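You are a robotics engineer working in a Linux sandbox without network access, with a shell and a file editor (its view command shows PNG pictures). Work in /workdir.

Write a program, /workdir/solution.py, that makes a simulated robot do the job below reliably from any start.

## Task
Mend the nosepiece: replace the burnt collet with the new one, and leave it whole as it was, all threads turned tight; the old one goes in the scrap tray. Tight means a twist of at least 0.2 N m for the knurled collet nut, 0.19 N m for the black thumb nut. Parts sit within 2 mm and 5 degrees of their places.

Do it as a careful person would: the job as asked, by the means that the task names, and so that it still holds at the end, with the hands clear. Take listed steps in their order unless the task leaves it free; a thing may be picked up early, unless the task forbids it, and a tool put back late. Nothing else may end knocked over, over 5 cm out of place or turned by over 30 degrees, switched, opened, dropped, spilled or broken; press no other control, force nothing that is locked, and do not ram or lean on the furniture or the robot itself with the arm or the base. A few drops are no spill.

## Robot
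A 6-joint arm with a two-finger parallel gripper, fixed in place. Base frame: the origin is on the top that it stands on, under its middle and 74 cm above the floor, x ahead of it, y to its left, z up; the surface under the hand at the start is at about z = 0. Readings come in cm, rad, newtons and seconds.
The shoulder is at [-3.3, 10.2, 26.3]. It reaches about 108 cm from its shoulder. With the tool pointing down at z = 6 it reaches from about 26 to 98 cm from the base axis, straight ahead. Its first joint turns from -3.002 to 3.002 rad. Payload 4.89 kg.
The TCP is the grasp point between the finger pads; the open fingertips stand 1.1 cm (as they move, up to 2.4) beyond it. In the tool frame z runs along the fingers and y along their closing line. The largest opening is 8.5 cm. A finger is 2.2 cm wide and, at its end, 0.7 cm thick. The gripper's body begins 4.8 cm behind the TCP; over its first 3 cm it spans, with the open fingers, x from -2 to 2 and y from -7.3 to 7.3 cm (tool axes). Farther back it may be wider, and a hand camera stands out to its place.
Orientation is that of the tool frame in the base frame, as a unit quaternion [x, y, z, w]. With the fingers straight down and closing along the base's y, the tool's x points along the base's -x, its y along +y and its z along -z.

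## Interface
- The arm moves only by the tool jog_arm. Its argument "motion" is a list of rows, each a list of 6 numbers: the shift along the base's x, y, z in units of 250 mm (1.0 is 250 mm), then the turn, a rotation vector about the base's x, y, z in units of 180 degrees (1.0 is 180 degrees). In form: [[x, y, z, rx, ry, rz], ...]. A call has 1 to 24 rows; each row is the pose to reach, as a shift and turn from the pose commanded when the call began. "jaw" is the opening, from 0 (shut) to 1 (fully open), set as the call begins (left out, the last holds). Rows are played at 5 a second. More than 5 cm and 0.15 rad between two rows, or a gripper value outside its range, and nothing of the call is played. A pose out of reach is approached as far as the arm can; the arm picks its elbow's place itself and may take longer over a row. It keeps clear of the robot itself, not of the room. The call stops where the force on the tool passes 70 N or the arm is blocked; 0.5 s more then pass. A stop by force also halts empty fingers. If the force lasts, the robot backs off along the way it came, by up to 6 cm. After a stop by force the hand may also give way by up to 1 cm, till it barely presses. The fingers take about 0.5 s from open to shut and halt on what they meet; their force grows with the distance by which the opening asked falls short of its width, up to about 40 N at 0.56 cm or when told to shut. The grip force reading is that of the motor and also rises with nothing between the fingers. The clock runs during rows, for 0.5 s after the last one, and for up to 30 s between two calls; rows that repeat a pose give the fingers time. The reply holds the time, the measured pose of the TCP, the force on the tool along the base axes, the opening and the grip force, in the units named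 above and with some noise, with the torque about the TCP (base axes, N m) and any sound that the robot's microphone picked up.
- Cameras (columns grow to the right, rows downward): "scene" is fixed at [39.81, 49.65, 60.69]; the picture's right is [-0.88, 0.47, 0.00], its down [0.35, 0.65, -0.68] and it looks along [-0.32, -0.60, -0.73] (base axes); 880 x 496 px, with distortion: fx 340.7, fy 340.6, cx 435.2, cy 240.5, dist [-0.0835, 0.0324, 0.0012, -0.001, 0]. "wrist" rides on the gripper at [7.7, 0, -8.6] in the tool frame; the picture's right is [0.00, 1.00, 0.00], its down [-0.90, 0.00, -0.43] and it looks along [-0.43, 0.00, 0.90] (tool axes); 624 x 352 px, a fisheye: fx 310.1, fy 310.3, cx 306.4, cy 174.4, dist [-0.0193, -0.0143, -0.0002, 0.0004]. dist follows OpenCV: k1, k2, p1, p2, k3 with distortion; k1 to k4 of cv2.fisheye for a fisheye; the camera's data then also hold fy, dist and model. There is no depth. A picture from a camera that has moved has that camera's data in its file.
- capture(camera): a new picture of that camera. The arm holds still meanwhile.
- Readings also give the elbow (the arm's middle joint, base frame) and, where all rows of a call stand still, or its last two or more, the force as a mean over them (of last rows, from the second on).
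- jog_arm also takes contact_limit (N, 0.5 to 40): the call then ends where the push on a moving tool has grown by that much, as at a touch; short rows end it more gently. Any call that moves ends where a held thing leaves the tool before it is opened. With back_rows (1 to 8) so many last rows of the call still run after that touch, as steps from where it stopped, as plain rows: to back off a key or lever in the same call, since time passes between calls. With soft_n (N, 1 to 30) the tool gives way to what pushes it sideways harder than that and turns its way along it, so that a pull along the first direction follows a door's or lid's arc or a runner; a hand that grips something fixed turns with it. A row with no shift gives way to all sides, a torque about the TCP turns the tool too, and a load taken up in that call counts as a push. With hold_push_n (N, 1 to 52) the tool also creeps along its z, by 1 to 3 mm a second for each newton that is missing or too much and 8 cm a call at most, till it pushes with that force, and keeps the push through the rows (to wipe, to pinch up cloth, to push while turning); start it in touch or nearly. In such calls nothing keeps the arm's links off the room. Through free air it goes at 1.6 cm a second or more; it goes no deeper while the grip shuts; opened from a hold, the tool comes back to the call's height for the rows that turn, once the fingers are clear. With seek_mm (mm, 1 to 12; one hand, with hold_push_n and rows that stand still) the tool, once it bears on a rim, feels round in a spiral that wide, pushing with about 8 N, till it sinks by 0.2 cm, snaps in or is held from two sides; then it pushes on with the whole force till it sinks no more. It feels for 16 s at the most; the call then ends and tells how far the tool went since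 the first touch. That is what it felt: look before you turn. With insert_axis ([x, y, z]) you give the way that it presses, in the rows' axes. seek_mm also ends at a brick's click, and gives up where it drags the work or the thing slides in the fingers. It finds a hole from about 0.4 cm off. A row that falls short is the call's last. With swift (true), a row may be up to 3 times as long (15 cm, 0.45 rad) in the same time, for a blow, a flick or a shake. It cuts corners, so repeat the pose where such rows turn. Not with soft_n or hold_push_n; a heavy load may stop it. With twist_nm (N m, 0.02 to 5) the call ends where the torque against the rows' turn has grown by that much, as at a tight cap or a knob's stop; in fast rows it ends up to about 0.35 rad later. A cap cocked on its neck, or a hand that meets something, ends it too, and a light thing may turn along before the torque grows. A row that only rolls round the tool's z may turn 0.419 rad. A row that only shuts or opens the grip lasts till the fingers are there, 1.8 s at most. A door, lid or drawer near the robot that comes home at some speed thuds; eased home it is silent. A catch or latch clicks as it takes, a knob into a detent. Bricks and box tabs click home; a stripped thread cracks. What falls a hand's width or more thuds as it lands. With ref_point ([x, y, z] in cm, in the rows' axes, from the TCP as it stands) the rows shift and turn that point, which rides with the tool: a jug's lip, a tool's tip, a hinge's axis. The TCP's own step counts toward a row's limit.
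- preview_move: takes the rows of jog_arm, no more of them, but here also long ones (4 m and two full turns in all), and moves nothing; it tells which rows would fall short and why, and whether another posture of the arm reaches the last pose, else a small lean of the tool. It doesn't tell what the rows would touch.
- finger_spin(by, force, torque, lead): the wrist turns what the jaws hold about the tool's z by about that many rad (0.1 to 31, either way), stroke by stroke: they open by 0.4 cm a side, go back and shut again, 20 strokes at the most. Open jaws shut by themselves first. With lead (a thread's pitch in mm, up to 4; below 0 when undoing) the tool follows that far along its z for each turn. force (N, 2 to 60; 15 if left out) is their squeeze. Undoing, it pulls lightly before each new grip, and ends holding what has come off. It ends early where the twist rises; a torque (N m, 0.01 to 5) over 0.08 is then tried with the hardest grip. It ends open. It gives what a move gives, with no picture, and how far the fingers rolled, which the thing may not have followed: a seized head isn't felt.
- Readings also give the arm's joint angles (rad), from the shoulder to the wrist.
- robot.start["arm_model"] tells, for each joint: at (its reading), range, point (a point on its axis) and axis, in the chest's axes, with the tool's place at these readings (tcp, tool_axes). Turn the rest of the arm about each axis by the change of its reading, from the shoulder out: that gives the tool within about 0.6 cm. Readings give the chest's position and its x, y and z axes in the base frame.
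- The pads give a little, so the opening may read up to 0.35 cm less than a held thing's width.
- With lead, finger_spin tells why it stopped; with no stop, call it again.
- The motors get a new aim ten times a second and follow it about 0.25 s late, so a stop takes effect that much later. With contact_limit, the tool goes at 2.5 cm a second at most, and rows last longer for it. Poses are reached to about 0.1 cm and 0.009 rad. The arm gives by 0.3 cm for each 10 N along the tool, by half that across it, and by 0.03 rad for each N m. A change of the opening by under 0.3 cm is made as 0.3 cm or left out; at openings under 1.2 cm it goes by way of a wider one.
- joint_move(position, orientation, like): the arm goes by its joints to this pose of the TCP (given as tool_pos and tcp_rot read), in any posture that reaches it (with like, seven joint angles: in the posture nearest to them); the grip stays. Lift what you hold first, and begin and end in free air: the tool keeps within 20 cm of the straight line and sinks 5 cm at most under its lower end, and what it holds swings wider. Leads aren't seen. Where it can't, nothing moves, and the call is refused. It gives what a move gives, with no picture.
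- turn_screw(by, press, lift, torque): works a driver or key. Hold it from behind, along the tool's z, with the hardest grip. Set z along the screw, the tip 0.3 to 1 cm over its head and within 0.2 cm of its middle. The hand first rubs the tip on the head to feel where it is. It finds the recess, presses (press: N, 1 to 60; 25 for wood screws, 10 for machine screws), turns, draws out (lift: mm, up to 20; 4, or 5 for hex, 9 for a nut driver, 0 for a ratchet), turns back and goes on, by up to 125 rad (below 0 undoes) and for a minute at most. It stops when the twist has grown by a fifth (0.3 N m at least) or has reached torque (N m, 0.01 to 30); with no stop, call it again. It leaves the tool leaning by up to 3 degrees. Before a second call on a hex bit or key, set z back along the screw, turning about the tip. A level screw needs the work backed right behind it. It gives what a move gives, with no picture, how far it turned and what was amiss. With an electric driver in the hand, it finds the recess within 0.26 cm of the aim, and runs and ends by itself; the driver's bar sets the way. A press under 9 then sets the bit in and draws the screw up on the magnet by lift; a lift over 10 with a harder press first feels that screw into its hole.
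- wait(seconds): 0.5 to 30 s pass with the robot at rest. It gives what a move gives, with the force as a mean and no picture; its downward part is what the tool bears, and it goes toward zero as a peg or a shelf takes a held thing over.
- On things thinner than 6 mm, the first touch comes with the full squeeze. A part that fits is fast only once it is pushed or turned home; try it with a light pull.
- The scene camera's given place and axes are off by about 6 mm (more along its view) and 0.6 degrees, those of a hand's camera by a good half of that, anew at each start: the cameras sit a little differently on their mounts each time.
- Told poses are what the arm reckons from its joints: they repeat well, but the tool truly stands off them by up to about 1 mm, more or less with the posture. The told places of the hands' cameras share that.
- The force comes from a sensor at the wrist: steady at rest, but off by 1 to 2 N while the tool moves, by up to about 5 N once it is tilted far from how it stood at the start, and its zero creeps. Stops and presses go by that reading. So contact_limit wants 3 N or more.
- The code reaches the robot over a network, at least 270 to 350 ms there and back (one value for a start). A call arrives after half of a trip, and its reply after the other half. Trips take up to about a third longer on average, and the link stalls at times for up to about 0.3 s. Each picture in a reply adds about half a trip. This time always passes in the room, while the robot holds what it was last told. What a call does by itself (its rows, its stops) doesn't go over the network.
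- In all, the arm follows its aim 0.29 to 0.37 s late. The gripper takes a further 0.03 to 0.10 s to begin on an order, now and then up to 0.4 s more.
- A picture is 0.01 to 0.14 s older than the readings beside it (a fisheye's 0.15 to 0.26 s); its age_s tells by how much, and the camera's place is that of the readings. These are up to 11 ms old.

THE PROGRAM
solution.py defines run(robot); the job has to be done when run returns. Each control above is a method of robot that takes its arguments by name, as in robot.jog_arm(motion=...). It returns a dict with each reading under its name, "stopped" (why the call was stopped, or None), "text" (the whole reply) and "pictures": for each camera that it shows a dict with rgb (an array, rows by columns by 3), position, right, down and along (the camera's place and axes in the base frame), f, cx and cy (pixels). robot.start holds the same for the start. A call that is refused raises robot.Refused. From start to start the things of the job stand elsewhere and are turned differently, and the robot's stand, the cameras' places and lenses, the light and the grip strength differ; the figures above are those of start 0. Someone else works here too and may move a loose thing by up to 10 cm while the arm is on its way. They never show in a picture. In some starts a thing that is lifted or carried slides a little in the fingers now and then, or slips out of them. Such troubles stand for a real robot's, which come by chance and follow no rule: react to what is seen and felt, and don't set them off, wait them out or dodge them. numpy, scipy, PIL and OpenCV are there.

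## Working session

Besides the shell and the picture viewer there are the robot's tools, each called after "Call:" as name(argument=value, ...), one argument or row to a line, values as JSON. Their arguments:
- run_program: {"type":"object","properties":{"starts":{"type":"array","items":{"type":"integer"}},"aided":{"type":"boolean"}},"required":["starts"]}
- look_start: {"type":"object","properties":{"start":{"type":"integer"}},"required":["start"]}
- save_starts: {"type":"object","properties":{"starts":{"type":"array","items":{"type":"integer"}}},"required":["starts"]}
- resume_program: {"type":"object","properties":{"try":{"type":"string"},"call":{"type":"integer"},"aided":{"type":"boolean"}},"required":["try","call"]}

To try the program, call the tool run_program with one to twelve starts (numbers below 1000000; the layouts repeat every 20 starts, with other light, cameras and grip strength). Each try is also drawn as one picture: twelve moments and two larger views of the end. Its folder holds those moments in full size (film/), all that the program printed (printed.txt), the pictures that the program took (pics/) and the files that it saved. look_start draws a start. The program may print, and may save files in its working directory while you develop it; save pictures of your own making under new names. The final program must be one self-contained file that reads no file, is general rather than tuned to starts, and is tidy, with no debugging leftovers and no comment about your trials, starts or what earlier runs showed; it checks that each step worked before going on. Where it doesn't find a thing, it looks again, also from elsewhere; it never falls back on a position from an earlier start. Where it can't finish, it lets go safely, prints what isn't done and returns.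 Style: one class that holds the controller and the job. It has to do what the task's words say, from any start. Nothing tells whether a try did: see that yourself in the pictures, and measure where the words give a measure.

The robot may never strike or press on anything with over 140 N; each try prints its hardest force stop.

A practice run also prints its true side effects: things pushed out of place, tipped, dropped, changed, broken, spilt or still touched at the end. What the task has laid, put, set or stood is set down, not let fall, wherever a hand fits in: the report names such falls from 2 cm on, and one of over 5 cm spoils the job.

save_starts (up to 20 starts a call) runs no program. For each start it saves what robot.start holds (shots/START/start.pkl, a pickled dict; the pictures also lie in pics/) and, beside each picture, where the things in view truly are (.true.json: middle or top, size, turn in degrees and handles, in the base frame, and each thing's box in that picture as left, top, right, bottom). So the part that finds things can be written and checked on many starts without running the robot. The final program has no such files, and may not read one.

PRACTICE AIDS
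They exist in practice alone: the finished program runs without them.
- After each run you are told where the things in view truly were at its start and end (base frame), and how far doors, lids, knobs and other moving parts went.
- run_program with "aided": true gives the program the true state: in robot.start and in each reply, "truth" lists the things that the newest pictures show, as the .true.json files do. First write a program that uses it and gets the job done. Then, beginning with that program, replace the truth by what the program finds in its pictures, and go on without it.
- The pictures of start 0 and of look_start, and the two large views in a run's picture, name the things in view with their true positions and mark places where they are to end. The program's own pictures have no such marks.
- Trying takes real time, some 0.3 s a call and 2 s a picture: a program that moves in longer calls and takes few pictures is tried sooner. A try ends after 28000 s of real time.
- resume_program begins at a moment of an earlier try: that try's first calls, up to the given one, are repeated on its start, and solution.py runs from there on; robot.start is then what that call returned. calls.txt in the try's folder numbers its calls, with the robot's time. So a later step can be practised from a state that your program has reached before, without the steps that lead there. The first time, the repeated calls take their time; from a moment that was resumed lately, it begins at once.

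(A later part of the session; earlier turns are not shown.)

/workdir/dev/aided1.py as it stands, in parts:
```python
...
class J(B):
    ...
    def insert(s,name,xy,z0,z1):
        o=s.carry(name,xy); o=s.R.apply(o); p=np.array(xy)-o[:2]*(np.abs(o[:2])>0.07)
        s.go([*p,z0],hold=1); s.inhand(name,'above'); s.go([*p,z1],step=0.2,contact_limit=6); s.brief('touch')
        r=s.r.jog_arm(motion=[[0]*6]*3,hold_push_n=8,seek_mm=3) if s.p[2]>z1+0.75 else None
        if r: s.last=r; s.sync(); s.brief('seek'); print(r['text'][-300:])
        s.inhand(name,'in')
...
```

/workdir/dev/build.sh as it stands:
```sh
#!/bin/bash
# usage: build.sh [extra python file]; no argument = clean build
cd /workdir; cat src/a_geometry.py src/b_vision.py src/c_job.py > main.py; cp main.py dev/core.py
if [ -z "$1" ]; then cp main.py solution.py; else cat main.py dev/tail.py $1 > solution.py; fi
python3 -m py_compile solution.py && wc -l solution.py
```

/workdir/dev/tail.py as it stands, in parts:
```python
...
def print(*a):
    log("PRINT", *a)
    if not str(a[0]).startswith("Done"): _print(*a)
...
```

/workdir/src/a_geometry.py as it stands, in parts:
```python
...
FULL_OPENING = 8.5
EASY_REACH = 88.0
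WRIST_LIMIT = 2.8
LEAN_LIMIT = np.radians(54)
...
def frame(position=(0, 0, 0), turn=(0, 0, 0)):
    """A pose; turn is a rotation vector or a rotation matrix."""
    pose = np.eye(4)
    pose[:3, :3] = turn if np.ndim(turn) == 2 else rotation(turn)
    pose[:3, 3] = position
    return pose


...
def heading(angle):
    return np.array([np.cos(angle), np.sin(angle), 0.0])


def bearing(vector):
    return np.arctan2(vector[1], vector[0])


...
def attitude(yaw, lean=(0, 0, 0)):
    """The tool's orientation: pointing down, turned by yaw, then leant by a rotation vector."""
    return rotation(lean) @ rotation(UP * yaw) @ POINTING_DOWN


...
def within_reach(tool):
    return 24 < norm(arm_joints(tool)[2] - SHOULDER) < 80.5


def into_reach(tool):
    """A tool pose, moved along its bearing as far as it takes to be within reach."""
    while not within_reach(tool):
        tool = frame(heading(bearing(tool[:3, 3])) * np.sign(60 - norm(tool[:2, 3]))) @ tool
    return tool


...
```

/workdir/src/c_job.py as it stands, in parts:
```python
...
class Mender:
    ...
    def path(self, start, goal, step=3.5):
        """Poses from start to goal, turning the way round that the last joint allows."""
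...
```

```bash
cd /workdir && sed -n 330,900p src/c_job.py
```

```text
    def map_ground(self, views):
        """Carve the space over the bench: wherever a view shows bench behind a point, nothing stands."""
        def bare(points):
            return np.max([sample(paint_map(view, "bench"), project(view, points)) for view in views], 0) > 0.5

        grid = ground_grid(self.map_centre, MAP_SPAN, 0.5)
        bench = cv2.morphologyEx(bare(grid).astype(np.uint8), cv2.MORPH_CLOSE, np.ones((2, 2)))
        _, labels, sizes, _ = cv2.connectedComponentsWithStats(bench)
        top = cv2.convexHull(cv2.findNonZero((labels == 1 + sizes[1:, cv2.CC_STAT_AREA].argmax()).astype(np.uint8)))
        top = cv2.fillConvexPoly(np.zeros_like(bench), top, 1)
        seen = np.max([sample(view.clear, project(view, grid)) for view in views], 0) > 0.9
        behind = moved(inv(self.stand), grid)[..., 1] > 0
        self.ground = np.zeros((round(2 * MAP_SPAN / MAP_CELL) + 1,) * 2, np.float32)
        blocked = seen & (bench == 0) & ~bare(grid) & ((top > 0) | behind) & (self.at(self.terrain(0.9), grid) == 0)
        heights = np.zeros(blocked.shape, np.float32)
        for height in np.arange(1.0, SURVEY_HEIGHT - 3):
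            heights[blocked] = height
            blocked[blocked] = ~bare(grid[blocked] + height * UP)
        self.ground, self.inland = (cv2.resize(chart, self.ground.shape, interpolation=cv2.INTER_NEAREST)
                                    for chart in (heights, 0.5 * cv2.distanceTransform(top, cv2.DIST_L2, 3)))

    def look_over_tall_things(self):
        """Pictures from above whatever stands tall close behind the stand, which show the room in front of it."""
        shots, facing = [], attitude(bearing(-self.stand[:3, 1]))
        for x in (-20, -6, 8):
            line = moved(self.stand, np.linspace([x, 0, 0], [x, 18, 0], 19))
            for spot in line[self.at(self.ground, line) >= TALL][:1] + 5 * self.stand[:3, 1]:
                wrist = np.clip(self.wrist_at(frame(spot, facing)), -WRIST_LIMIT, WRIST_LIMIT)
                self.move(self.viewpoint(spot, SURVEY_HEIGHT, wrist, 0.0))
                shots.append(self.shoot())
        return shots

    def survey(self):
        """Find the stand, calibrate the hand camera on it, and map what stands round it."""
        if heading(self.state["joint angles"][0]) @ (self.tool[:3, 3] - SHOULDER) < 0:
            raise RuntimeError("the arm stands bent over backwards, with no safe way round the robot's post")
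        whole, shot = self.find_stand()
        shots, self.map_centre = [shot], self.stand[:3, 3].copy()
        for wrist in all_round(4) - 0.75 * np.pi:
            self.move(self.viewpoint(self.map_centre, SURVEY_HEIGHT, wrist, 9.0))
            shots.append(self.shoot())
        self.calibrate(whole, shots, (10, 8, 6, 4, 3, 2))
        self.bench = np.median([bench_colour(picture, self.mount, self.map_centre, 25, 0.8) for picture, _ in shots], 0)
        views = [self.view(shot) for shot in shots]
        self.map_ground(views)
        for thing in (self.tray, self.holder, self.new):
            for pose in self.sightings(thing, views, self.map_centre, 40)[:1]:
                self.note(thing, pose)
        shots += self.look_over_tall_things() + self.circle_round(self.map_centre, 14.0, 0.0, count=4)
        self.calibrate(whole, shots, (5, 4, 3, 2, 2))
        views = [self.view(shot) for shot in shots]
        if agreement(views, whole, self.stand) < GOOD_FIT:
            raise RuntimeError("the nosepiece could not be measured")
        self.map_ground(views)

    def seat(self, part):
        return self.stand @ frame(part.seat)

    def could_lie(self, thing, points):
        """Which of the points are over the open bench; tall things such as the leaflet bear lookalikes of parts."""
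        low = thing is self.tray or self.at(cv2.dilate(self.ground, np.ones((41, 41))), points) < TALL
        return low & (self.at(self.inland, points) > 0) & (moved(inv(self.stand), points)[..., 1] < 33)

    def rough_poses(self, thing, views, centre, span):
        """Poses at which the thing's colour shows and no known thing accounts for it, best first.

        No part has the colour of the stand's plate, and none of the stand has that of the new collet.
        """
        grid = ground_grid(centre, span, 0.5 if thing.turns is FLAT else 0.3)
        weight = self.could_lie(thing, grid)
        if thing.turns is FLAT:
            weight &= norm(grid - self.map_centre, axis=2) > 9
            return [pose for _, pose in guesses(views, thing.shape, thing.paint, FLAT, grid, weight)]
        if thing is self.foot:
            boss = np.max([ground_plan(views, "copper", grid + height * UP) for height in (1.5, 3.0)], 0)
            weight = weight * ramp(self.at(self.inland, grid), 1, 4) * (0.5 + cv2.dilate(boss, np.ones((7, 7))))
        others = joined([other for other in self.things(thing) if other[0] is not TRAY and other[0] is not HOLDER])
        masked = [SimpleNamespace(**{**vars(view), "clear": view.clear.copy()}) for view in views]
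        for view, whole in zip(masked, views):
            view.paints = {thing.paint: paint_map(whole, thing.paint)}
            for _, corners in others.solids[len(STAND.solids) if thing is self.new else 1:]:
                cv2.fillConvexPoly(view.clear, cv2.convexHull(project(view, corners).round().astype(np.int32)), 0)
        found = guesses(masked, thing.shape, thing.paint, thing.turns, grid, weight, levels=(0.0, 1.0, 2.5, 5.0))
        return [pose for value, pose in found if value > 0.05]

    def identify(self, thing, views, poses):
        """The score and pose of the best fit that rests on something, starting from each of the poses."""
        screen, support = joined(self.things(thing)), self.terrain(0.8, thing)
        spread = (1, 1, 0, 0, 0, 0.2) if thing.turns is FLAT else (0.5, 0.5, 0.4, 0.3, 0.3, 0.3)

        def rests(pose):
            points = moved(pose, thing.shape.edges[:, :3])
            return (self.could_lie(thing, points.mean(0)) and points[:, 2].min() > -0.5
                    and (points[:, 2] - self.at(support, points)).min() < 0.6
                    and hidden(screen, points, points.mean(0) + 100 * UP).mean() < 0.5)

        score, pose = best_fit(views, thing.shape, thing.paint, poses, spread, screen, rests)
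        if pose is not None and abs(pose[2, 2]) > 0.997 and thing.turns is not FLAT:
            basis = frame(middle_of(thing.shape, pose))
            pose = basis @ frame(turn=swing(pose[:3, 2], UP * pose[2, 2])) @ inv(basis) @ pose
            pose = adjust(views, thing.shape, pose, (0.3, 0.3, 0.2, 0, 0, 0.1), (3, 2, 2), screen=screen)[0]
        return score, pose

    def sightings(self, thing, views, centre, span):
        """Poses at which views from afar may show the thing, best first."""
        groups = {}
        for pose in self.rough_poses(thing, views, centre, span):
            spot = tuple(middle_of(thing.shape, pose)[:2])
            groups.setdefault(next((key for key in groups if norm(np.subtract(key, spot)) < 3), spot), []).append(pose)
        starts = [poses[:16] for poses in list(groups.values())[:5]] + [self.near_seat(thing, centre, span)]
        fits = [self.identify(thing, views, poses) for poses in starts]
        return [pose for score, pose in sorted(fits, key=lambda fit: -fit[0]) if score > 0.7 * thing.least]

    def near_seat(self, thing, centre, span):
        """The poses of a part on its seat and just over it, if that is within a span of a centre."""
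        if thing.turns is FLAT or norm(self.seat(thing)[:2, 3] - centre[:2]) > span:
            return []
        return [raised(self.seat(thing), height) for height in (0.0, 0.6)]

    def inspect(self, thing, pose, strictness=1.0):
        """Look closely round a pose; tells whether the thing is there, and notes its true pose."""
        spot = middle_of(thing.shape, pose)
        height, span = (9.0, 6.0) if thing.turns is ROUND_TURNS else (14.0, 12.0)
        views = [self.view(shot) for shot in self.circle_round(spot, height + pose[2, 3] * 0.7, 2.0)]
        poses = [pose] + self.near_seat(thing, spot, span) + self.rough_poses(thing, views, spot, span)[:36]
        score, found = self.identify(thing, views, poses)
        if score < strictness * thing.least:
            return False
        self.note(thing, found)
        if thing.turns is not FLAT:
            offset = found[:3, 3] - self.seat(thing)[:3, 3]
            thing.mounted = norm(offset[:2]) < 0.35 and -0.3 < offset[2] < 1.2 and tilt_of(found) < 0.1
        return True

    def locate(self, thing):
        """Find a thing: where it was last, else wherever wider views from several places suggest.

        A second round of the places allows for a thing that is partly hidden.
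        """
        if thing.pose is not None:
            pose, thing.last, thing.pose = thing.pose, thing.pose[:3, 3], None
            if self.inspect(thing, pose):
                return
        places = moved(self.stand, [[0, -3, 0], [0, -22, 0], [-22, -12, 0], [22, -12, 0], [-20, 10, 0], [20, 10, 0]])
        for strictness, place in product((1.0, 0.7), places if thing.last is None else [thing.last, *places]):
            views = [self.view(shot) for shot in self.circle_round(place, 20.0, 2.0)]
            if any(self.inspect(thing, pose, strictness) for pose in self.sightings(thing, views, place, 32)[:3]):
                return
        raise RuntimeError(f"the {thing.name} is nowhere to be seen")

    def still_there(self, thing):
        """Whether the thing is at its noted pose, as far as a picture from where the hand is can tell."""
        view, screen = self.look(), joined(self.things(thing))
        if len(visible_edges(view, thing.shape, thing.pose, screen)[0]) < 25:
            return True
        pose = adjust([view], thing.shape, thing.pose, (0.3, 0.3, 0, 0, 0, 0.05), (7, 4, 2), screen=screen)[0]
        noted = middle_of(thing.shape, thing.pose)
        shift = norm(np.cross(middle_of(thing.shape, pose) - noted, unit(noted - view.pose[:3, 3])))
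        return shift < 0.3 and agreement([view], thing.shape, pose, thing.paint, screen) > 0.7 * thing.least

    def measure_slide(self):
        """See how far the held part has slid down between the fingers, and note its new grip."""
        part, pose = self.held, self.tool @ self.grip
        starts = [raised(pose, -slide) for slide in np.arange(0, 2.0, 0.25)]
        score, seen = best_fit([self.look()], part.shape, part.paint, starts, (0.08, 0.08, 0.08, 0, 0, 0))
        slide = pose[2, 3] - seen[2, 3]
        if score < GOOD_FIT or slide < 0.25:
            return 0.0
        self.grip = inv(self.tool) @ raised(pose, -slide)
        return slide

    # ------------------------------------------------------------ picking up and setting down

    def ways_to_grip(self, part):
        """Tool orientations for a loose part, each with a width, a line for the pads to cover, and their bounds."""
        def over(width, band, bounds):
            return width, moved(part.pose, np.outer(np.linspace(*band, 15), UP)), bounds

        axis, middle = part.pose[:3, 2], middle_of(part.shape, part.pose)
        if abs(axis[2]) > 0.95:
            closings, grips = [unit(np.cross(axis, heading(yaw))) for yaw in all_round(24)[:12]], []
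        else:
            closings = [rotation(axis * roll) @ unit(np.cross(UP, axis)) for roll in (0, -0.3, 0.3)]
            line = middle + np.outer(np.linspace(-0.4, 0.4, 15), UP)
            grips = [(axis, part.shape.corners[:, 2].max(), line, ANYWHERE)]
        rings = part.rings[:1] if axis[2] > 0.95 else part.rings
        grips += [(closing, *over(*ring)) for ring in rings for closing in closings]
        if part is self.foot:
            grips.append((part.pose[:3, 1], *over(part.width, part.band, ANYWHERE)))
        for closing, *grip in grips:
            plumb = unit(closing * closing[2] - UP)
            aligned = np.arctan2(np.cross(plumb, -axis) @ closing, plumb @ -axis)
            for lean in {aligned if abs(aligned) < np.pi / 4 else 0.0, *np.radians([-45, -15, 0, 15, 45])}:
                pointing = rotation(closing * lean) @ plumb
                if angle_between(pointing, -UP) < LEAN_LIMIT:
                    for side in (closing, -closing):
                        yield np.c_[np.cross(side, pointing), side, pointing], *grip

    def grasps(self, part):
        """Tool poses and widths that would hold a loose part, each with its merit; best is to get it upright."""
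        deepest = np.mean(part.band) - part.pinch
        for turn, width, line, (lowest, highest) in self.ways_to_grip(part):
            tip, pads = tip_length(width), np.vstack(finger_blocks(width)[::4])
            rough = frame(line.mean(0) - tip * turn[:, 2], turn)
            if not self.can_take(rough):
                continue
            pitch, upward = pitch_of(inv(rough) @ part.pose), upward_of(inv(rough) @ part.pose)
            merit = 0.1 * turn[2, 0] - abs(turn[2, 1]) - 2 * pitch - (width != part.width)
            merit -= 0.03 * abs(self.wrist_at(rough))
            floor = min((pads @ upward).min() - 0.1, (BODY @ upward).min() - 0.5)
            for short, aside in block((0, -0.9, 0), (1.35, 0.9, 0), 0.16)[::2, :2]:
                tool = rough @ frame([aside, 0, deepest - short])
                grip, under = inv(tool) @ part.pose, moved(inv(tool), line)
                cover = np.mean((abs(under[:, 0]) < 1.05) & (under[:, 2] < tip - 0.08)) * norm(line[-1] - line[0])
                drop = max(0.0, (moved(grip, part.shape.corners) @ upward).min() - floor)
                heights = moved(inv(grip), pads)[:, 2]
                if cover > 0.45 and drop < 0.5 and lowest <= heights.min() and heights.max() <= highest:
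                    yield merit + 0.8 * min(cover, 1.0) - 0.3 * (short + abs(aside) + drop), tool, width

    def plan_grasp(self, part):
        """The best grasp that touches nothing else and hasn't missed before."""
        tight, roomy = self.terrain(0.15, part), self.terrain(1.0, part)
        best = (-np.inf, None, None)
        for merit, tool, width in sorted(self.grasps(part), key=lambda grasp: -grasp[0]):
            if merit < best[0]:
                break
            swept = block((-1.1, -width / 2, tip_length(width) - 0.8), (1.1, width / 2, tip_length(width)), 0.35)
            points = np.vstack([swept, hand_points(width + 1.1)])
            touching = self.intrusion(tight, tool, points, 0.1)
            merit -= 4 * np.log1p(10 * touching) + 0.1 * np.log1p(min(self.intrusion(roomy, tool, points, 0.1), 1e4))
            merit -= 2 * sum(norm(tool[:3, 3] - miss[:3, 3]) < 1.5 and abs(tool[:3, 1] @ miss[:3, 1]) > 0.9
                             and tool[:3, 2] @ miss[:3, 2] > 0.9 for miss in part.misses)
            if touching < 20 and merit > best[0]:
                best = merit, tool, width
        if best[1] is None:
            self.shun(middle_of(part.shape, part.pose), TALL)
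            part.pose = None
            raise InterruptedError(f"what looks like the {part.name} lies where it can't be gripped")
< truncated lines 240-268 >
...      raise InterruptedError(f"the hand met something on its way to the {part.name}")
        self.settle(tool)
        if not self.still_there(part):
            raise InterruptedError(f"the {part.name} has moved")
        grip = inv(self.tool) @ part.pose
        grip[1, 3] = (inv(tool) @ part.pose)[1, 3]
        self.close_on(part, width)
        self.hold(part, grip)
        part.misses.clear()
        self.feel(1.5, 20, step=0.5)

    def resting_tool(self, spot, terrain):
        """A tool pose that rests the held part on a spot and keeps clear of the terrain, or None.

        A part that is laid on its side gets room at its top end for the grasp that will stand it up.
        """
        part, points, tools = self.held, hand_points(self.held_width + 1.1), []
        level = rotation(swing(upward_of(self.grip), -UP))
        for yaw in all_round(24) + bearing(self.stand[:3, 0]):
            pose = resting(part.shape, attitude(yaw) @ level @ self.grip[:3, :3], spot)
            tool = pose @ inv(self.grip)
            tool = raised(tool, max(0.0, spot[2] - moved(tool, finger_blocks(self.held_width)[0])[:, 2].min()))
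            needed, top = [tool], pose[:3, 2]
            if abs(top[2]) < 0.5 and part is not self.burnt:
                turn = attitude(bearing(top) + np.pi, np.cross(UP, top) * np.pi / 4)
                needed.append(frame(spot + 3 * UP + 2 * top, turn))
            if self.can_take(tool) and all(within_reach(need) and not self.intrusion(terrain, need, points, -0.3)
                                           for need in needed):
                tools.append(tool)
        return min(tools, key=lambda tool: abs(self.wrist_at(tool)), default=None)

    def free_spots(self):
        """Spots beside and before the stand with room for the held part.

        First come those nearest to the hand or, if that is over the stand, to the part's berth.
        """
        terrain, here = self.terrain(1.0), (self.tool @ self.grip)[:3, 3] * [1, 1, 0]
        aim = moved(self.stand, self.held.berth) if norm(here - self.stand[:3, 3]) < 7 else here
        room = cv2.distanceTransform((terrain == 0).astype(np.uint8), cv2.DIST_L2, 3) * MAP_CELL
        spots = moved(self.stand, block((-22, -28, 0), (22, 0, 0), 1.001)[::2]) * [1, 1, 0]
        spots = spots[(self.at(self.inland, spots) > 8) & (norm((spots - SHOULDER)[:, :2], axis=1) < EASY_REACH)]
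        for gap in (0.9,) if pitch_of(self.grip) < 0.12 else (4.0, 2.5, 0.9):
            for spot in spots[np.argsort(norm(spots - aim, axis=1))]:
                tool = self.resting_tool(spot, terrain) if self.at(room, spot) > gap else None
                if tool is not None and self.at(room, moved(tool @ self.grip, self.held.shape.corners)).min() > gap:
                    yield spot, tool

    def looks_bare(self, spot):
        """Whether a picture shows none of the loose things' colours round a spot under the held part."""
        view, held = self.look(), (self.held.shape, self.tool @ self.grip)
        patch = ground_grid(spot, 8, 0.4).reshape(-1, 3)
        near = norm(patch[:, None, :2] - moved(held[1], held[0].edges[:, :3])[:, :2], axis=2).min(1) < 1.8
        patch = patch[near & (self.at(self.terrain(1.0), patch) == 0)]
        pixels = project(view, patch[~hidden(joined([held, *self.things()]), patch, view.pose[:3, 3])])
        return sum(sample(paint_map(view, paint), pixels).sum() for paint in ("black", "copper", "brass", "red")) < 12

    def set_down(self, tool, allowance=0.7):
        """Lower the held part till it stands; let go if that is near enough to a tool pose, and tell whether it is."""
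        tool = raised(tool, self.measure_slide())
        if not self.feel(tool[2, 3] + 1.0 - self.tool[2, 3], 5, step=0.5):
            self.feel(-1.8, 4, step=0.3)
        arrived = self.tool[2, 3] < tool[2, 3] + allowance
        if arrived:
            self.release()
        self.move(self.clear_above(raised(tool, 3.0)))
        return arrived

    def park(self, part):
        """Set the held part down on a bare piece of the bench."""
        for attempt in range(7):
            spot, tool = next(self.free_spots(), (None, None))
            if spot is None:
                break
            self.travel(self.clear_above(tool))
            if (attempt > 2 or self.looks_bare(spot)) and self.set_down(tool, 0.7 * (attempt + 1)):
                return
            self.shun(spot, 0.05)
        raise RuntimeError(f"there is no room to set the {part.name} down")

    # ------------------------------------------------------------ work at the stand

    def axial_grip(self, part):
        """The part's pose in the tool frame when it is gripped upright on its axis."""
        return frame(UP * (tip_length(part.width) + part.pinch), POINTING_DOWN)

    def regrip(self, nut, wrist):
        """Open, wind the wrist to an angle over the nut's axis, and close again."""
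        self.set_opening(nut.width + 1.0)
        self.roll(self.wrist - wrist)
        seated = (self.seat(nut) @ inv(self.axial_grip(nut)))[:3, 3]
        self.move(frame([*seated[:2], max(self.tool[2, 3], seated[2] - 0.2)], attitude(yaw_and_lean(self.tool)[0])))
        self.rest_force, rest_torque = self.force, self.state["wrist_torque"][2]
        self.close_on(nut, nut.width)
        return rest_torque

    def comes_free(self):
        """Try the gripped nut with a light pull; the hand stays up if it follows."""
        pull = 0.3 + 0.03 * np.clip(self.force - self.rest_force, -5, 10)
        self.shift(pull)
        if self.force - self.rest_force > -2.5:
            return True
        self.shift(-0.3)
        return False

    def take_off(self, part):
        """Grip a part on the stand, undo its thread if it has one, and lift it clear."""
        tool = frame([*self.seat(part)[:2, 3], part.pose[2, 3]], self.stand[:3, :3]) @ inv(self.axial_grip(part))
        if abs(self.wrist_at(tool)) > np.pi / 2:
            tool = tool @ frame(turn=UP * np.pi)
        self.move(self.clear_above(self.tool))
        self.set_opening(part.width + 1.1)
        self.travel(self.clear_above(tool))
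        self.settle(self.clear_above(tool))
        if self.feel(tool[2, 3] - self.tool[2, 3], 6, step=0.5):
            part.mounted = False
            raise InterruptedError(f"the hand met something on its way to the {part.name}")
        self.settle(tool)
        if part.lead:
            for _ in range(10):
                self.regrip(part, WRIST_LIMIT)
                self.roll(self.wrist + WRIST_LIMIT, part.lead)
                if self.comes_free():
                    break
            self.hold(part, self.axial_grip(part))
        else:
            grip = inv(self.tool) @ part.pose
            self.close_on(part, part.width)
            self.hold(part, grip)
        part.mounted = False
        if self.feel(part.rim + 0.6 - (self.tool @ self.grip)[2, 3], 20, step=0.4):
            self.release()
            raise InterruptedError(f"the {part.name} did not come off")

    def take(self, part):
        if not self.held:
            (self.take_off if part.mounted else self.pick)(part)

    def take_upright(self, part):
        """Get a part into the fingers, upright; one that lies or stands on its head is turned first."""
        for attempt in range(8):
            self.take(part)
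            if pitch_of(self.grip) < 0.12 and self.held_width > part.width - 0.5:
                return
            if attempt > 1:
                self.shun((self.tool @ self.grip)[:3, 3], 0.05)
            self.park(part)
            self.locate(part)
        raise RuntimeError(f"the {part.name} could not be set upright")

    def over_seat(self, part, nudge, height):
        """The tool pose that holds the part upright over its seat, its underside at a height."""
        level, seat = rotation(swing(self.grip[:3, 2], -UP)), self.seat(part)
        spot = np.r_[seat[:2, 3], height] + nudge
        if part.lead:
            turns = [self.upright_tool(spot, -WRIST_LIMIT)[:3, :3] @ level]
        else:
            yaw = bearing(seat[:3, 0]) - bearing(POINTING_DOWN @ level @ self.grip[:3, 0]) * (part is self.foot)
            turns = [attitude(yaw + half) @ level for half in (0, np.pi)]
        tools = [frame(spot, turn @ self.grip[:3, :3]) @ inv(self.grip) for turn in turns]
        return min(tools, key=lambda tool: abs(self.wrist_at(tool)))

    def gauge_grip(self, part):
        """Touch the held part on the stand's rim to tell how far it stands out of the fingers."""
        tool = self.over_seat(part, NUDGES[0], part.rim + 0.8)
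        self.move(frame(0.75 * tool[:3, 1]) @ tool)
        if self.feel(-1.5, 4):
            self.grip = raised(self.grip, (self.tool @ self.grip)[2, 3] - part.rim)
        self.move(raised(self.tool, 0.8))

    def lower_onto_seat(self, part):
        """Lower the held part onto the stand, trying spots round its seat; yields each time that it goes in."""
        self.travel(self.clear_above(self.over_seat(part, NUDGES[0], part.rim + 1.5)))
        for attempt, nudge in enumerate(NUDGES):
            if attempt % 4 == 0 and self.measure_slide():
                self.gauge_grip(part)
            self.settle(self.over_seat(part, nudge, part.rim + 0.45))
            self.rest_force = self.force
            for limit in (5, 8):
                self.feel(part.seat[2] - 0.5 - (self.tool @ self.grip)[2, 3], limit)
                height = (self.tool @ self.grip)[2, 3]
                if height < part.caught or height > part.rim - 0.4:
                    break
            if height < part.caught:
                yield
            self.feel(part.rim + 0.45 - (self.tool @ self.grip)[2, 3], 25, step=0.4)
        self.park(part)
        raise InterruptedError(f"the {part.name} would not go on")

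    def is_seated(self, part):
        return not self.held and norm(part.pose[:3, 3] - self.seat(part)[:3, 3]) < 0.2 and tilt_of(part.pose) < 0.05

    def check_seated(self, part):
        self.move(self.clear_above(self.tool))
        part.pose = self.seat(part)
        self.locate(part)
        if not self.is_seated(part):
            raise InterruptedError(f"the {part.name} does not sit in its place")

    def start_thread(self, nut):
        """Press the held nut on lightly and give it a first turn about the thread; tells whether it caught."""
        self.shift(-0.15)
        axis, start = frame(self.seat(nut)[:3, 3]), self.tool
        angles = -np.arange(0.13, WRIST_LIMIT - self.wrist, 0.13)
        poses = [axis @ frame(UP * angle * nut.lead / (2 * np.pi), UP * angle) @ inv(axis) @ start for angle in angles]
        if self.follow(poses + poses[-1:] * 2, twist_nm=0.15):
            return not self.comes_free()
        self.move(start)
        return False

    def tighten(self, nut):
        """Turn a snug nut on in small steps; gives the greatest twist that it took over three of them."""
        rest_torque, twists = self.regrip(nut, 0.0), [0.0, 0.0]
        while len(twists) < 30 and np.mean(twists[-2:]) < TORQUE_AIM:
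            self.roll(-0.04)
            twists.append(self.state["wrist_torque"][2] - rest_torque)
        return np.convolve(twists, np.ones(3) / 3).max()

    # ------------------------------------------------------------ the job

    def move_away(self, part):
        self.take(part)
        self.park(part)

    def set_aside(self, part):
        """Get a part off the stand and onto the bench."""
        if self.held or self.is_near(part, STAND, self.stand, 0.8):
            self.move_away(part)

    def in_tray(self, part):
        return (abs(moved(inv(self.tray.pose), middle_of(part.shape, part.pose))) < [6.0, 4.5, 2.8]).all()

    def scrap(self, part):
        """Set a part down in the scrap tray, unless it is there."""
        self.locate(self.tray)
        if not self.held and self.in_tray(part):
            return
        self.take(part)
        terrain, spots = self.terrain(0.3), [(x, y, 0.4) for y in (0, -2, 2) for x in (0, -3.5, 3.5)]
        tools = (self.resting_tool(spot, terrain) for spot in moved(self.tray.pose, spots))
        tool = next((tool for tool in tools if tool is not None), None)
        if tool is None:
            self.park(part)
            raise InterruptedError(f"the {part.name} has to be gripped anew")
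        self.travel(self.clear_above(raised(tool, 8.0)))
        if not (self.still_there(self.tray) and self.set_down(tool)):
            raise InterruptedError("the scrap tray has moved")
        self.locate(part)
        if not self.in_tray(part):
            raise InterruptedError(f"the {part.name} is not in the tray")

    def put_on(self, part):
        """Put the collet or the foot in its place, unless it is there."""
        if not self.is_seated(part):
            self.take_upright(part)
            next(self.lower_onto_seat(part))
            self.shift(-0.2)
            self.shift(0.2)
            self.release()
            self.check_seated(part)

    def screw_on(self, nut):
        """Start a nut on its thread, run it down and turn it tight."""
        self.take_upright(nut)
        next(True for _ in self.lower_onto_seat(nut) if self.start_thread(nut))
        self.release()
        self.shift((nut.pose @ inv(self.axial_grip(nut)))[2, 3] - self.tool[2, 3])
        torque = 0.0
        for _ in range(12):
            self.regrip(nut, -WRIST_LIMIT)
            if not self.roll(self.wrist - WRIST_LIMIT, nut.lead, twist_nm=0.12):
                torque = max(torque, self.tighten(nut))
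                if torque > TORQUE_SURE:
                    break
        self.set_opening(nut.width + 1.1)
        self.check_seated(nut)
        if torque < TORQUE_LEAST:
            raise RuntimeError(f"the {nut.name} could not be turned tight")

    def handle(self, part, step):
        """Do a step with a part, looking for it and beginning again where something goes wrong."""
        for _ in range(20):
            try:
                if not (self.held or part.mounted):
                    self.locate(part)
                return step(part)
            except InterruptedError as trouble:
                print(f"Trying again: {trouble}.")
        raise RuntimeError(f"the {part.name} could not be handled")

    def let_go(self):
        """Set down what is held, on a bare spot or else right below, and take the hand clear."""
        with suppress(*self.troubles):
            if self.held:
                self.park(self.held)
        with suppress(*self.troubles):
            if self.held:
                self.feel(-self.tool[2, 3], 4, step=0.5)
                self.release()
        with suppress(*self.troubles):
            self.feel(max(0.1, 25 - self.tool[2, 3]), 20, step=2.0)

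    def run(self):
        steps = [(f"take the {part.name} off", part, self.set_aside) for part in self.assembly[:-1]]
        steps += [("put the burnt collet in the scrap tray", self.burnt, self.scrap),
```

```bash
cd /workdir && python3 - <<'EOF'
p='src/a_geometry.py'
s=open(p).read()
old='''    """A tool pose, moved along its bearing as far as it takes to be within reach."""
    while not within_reach(tool):
        tool = frame(heading(bearing(tool[:3, 3])) * np.sign(60 - norm(tool[:2, 3]))) @ tool
    return tool
'''
new='''    """A tool pose, moved along its bearing towards the middle of the arm's range till it is within reach."""
    outward, way = heading(bearing(tool[:3, 3])), MIDDLE_REACH - norm(tool[:2, 3])
    poses = (frame(outward * np.copysign(step, way)) @ tool for step in np.arange(abs(way)))
    return next(filter(within_reach, poses), tool)
'''
assert old in s
s=s.replace(old,new)
s=s.replace("EASY_REACH = 88.0\n","MIDDLE_REACH, EASY_REACH = 60.0, 88.0\n")
open(p,'w').write(s)
EOF
dev/build.sh && awk 'length>120' solution.py; python3 -m pyflakes solution.py 2>&1 | head
python3 - <<'EOF'
import re,ast,sys
sys.path.insert(0,'/workdir')
src=open('/workdir/solution.py').read()
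t=ast.parse(src)
names=set()
for n in ast.walk(t):
    if isinstance(n,(ast.FunctionDef,ast.ClassDef)): names.add(n.name)
for n in t.body:
    if isinstance(n,ast.Assign):
        for x in ast.walk(n.targets[0]):
            if isinstance(x,ast.Name): names.add(x.id)
print('unused:',[n for n in names if len(re.findall(r'\b'+re.escape(n)+r'\b',src))<2])
import numpy as np, solution as S
rng=np.random.default_rng(0)
bad=0;same=0
for i in range(20000):
    b=rng.uniform(-np.pi,np.pi); r=rng.uniform(15,110); z=rng.uniform(0,40)
    lean=S.heading(rng.uniform(-np.pi,np.pi))*rng.uniform(0,1)*(i%2)
    T=S.frame(S.heading(b)*r+S.UP*z,S.attitude(rng.uniform(-3,3),lean))
    U=S.into_reach(T)
    if S.within_reach(T): assert np.allclose(T,U); same+=1
    if not S.within_reach(U):
        bad+=1
        assert i%2
print(bad,same)
EOF
sed -n 566,600p src/c_job.py; sed -n 895,930p src/c_job.py; grep -n "while " solution.py; grep -n "open(\|truth\|import " solution.py
```

```text
1423 solution.py
python3.13: No module named pyflakes
unused: ['__init__']
33 13099
            self.shun(middle_of(part.shape, part.pose), TALL)
            part.pose = None
            raise InterruptedError(f"what looks like the {part.name} lies where it can't be gripped")
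        return best[1:]

    def make_room(self, part):
        """Give up the spot where the hand has missed a part, and move the other loose parts away from it."""
        spot = middle_of(part.shape, part.pose)
        self.shun(spot, 0.05, 4.5)
        for other in (*self.assembly[:-1], self.new):
            loose = other.pose is not None and not (other.mounted or other.misses)
            if loose and norm(moved(other.pose, other.shape.edges[:, :3]) - spot, axis=1).min() < 4:
                self.handle(other, self.move_away)
                self.locate(part)

    def pick(self, part):
        """Take up a loose part where it was just seen; what lies next to it may have been shoved aside."""
        if part.misses:
            self.make_room(part)
        for other in (self.tray, self.holder):
            if other.pose is not None and self.is_near(part, other.shape, other.pose, 1.5):
                self.inspect(other, other.pose)
        tool, width = self.plan_grasp(part)
        part.misses.append(tool)
        self.set_opening(width + 1.1)
        above = self.clear_above(tool)
        self.travel(above)
        self.settle(above)
        if not self.still_there(part):
            raise InterruptedError(f"the {part.name} has moved")
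        if self.feel(tool[2, 3] - self.tool[2, 3], 5, step=0.5):
            raise InterruptedError(f"the hand met something on its way to the {part.name}")
        self.settle(tool)
        if not self.still_there(part):
            raise InterruptedError(f"the {part.name} has moved")
        with suppress(*self.troubles):
            self.feel(max(0.1, 25 - self.tool[2, 3]), 20, step=2.0)

    def run(self):
        steps = [(f"take the {part.name} off", part, self.set_aside) for part in self.assembly[:-1]]
        steps += [("put the burnt collet in the scrap tray", self.burnt, self.scrap),
                  ("put the new collet in", self.new, self.put_on),
                  ("screw the collet nut on", self.collet_nut, self.screw_on),
                  ("put the foot on", self.foot, self.put_on)]
        steps += [(f"screw the {nut.name} on", nut, self.screw_on) for nut in self.thumb_nuts]
        steps += [("see that the burnt collet is still in the tray", self.burnt, self.scrap)]
        try:
            self.survey()
            while steps:
                self.handle(*steps[0][1:])
                print(f"Done: {steps.pop(0)[0]}.")
        except self.troubles as trouble:
            print(f"Stopped: {trouble}. Not done: {'; '.join(step[0] for step in steps)}.")
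        self.let_go()


def run(robot):
    Mender(robot).run()
520:    """A thing to look for. pose is None while it is lost, and last is the place to search from.
756:        while True:
768:        while pose[2, 3] < SURVEY_HEIGHT and self.intrusion(terrain, pose, points, 0.8):
1315:        while len(twists) < 30 and np.mean(twists[-2:]) < TORQUE_AIM:
1414:            while steps:
6:from contextlib import suppress
7:from itertools import product
8:from types import SimpleNamespace
10:import cv2
11:import numpy as np
12:from numpy.linalg import inv, norm
13:from scipy.spatial.transform import Rotation
```

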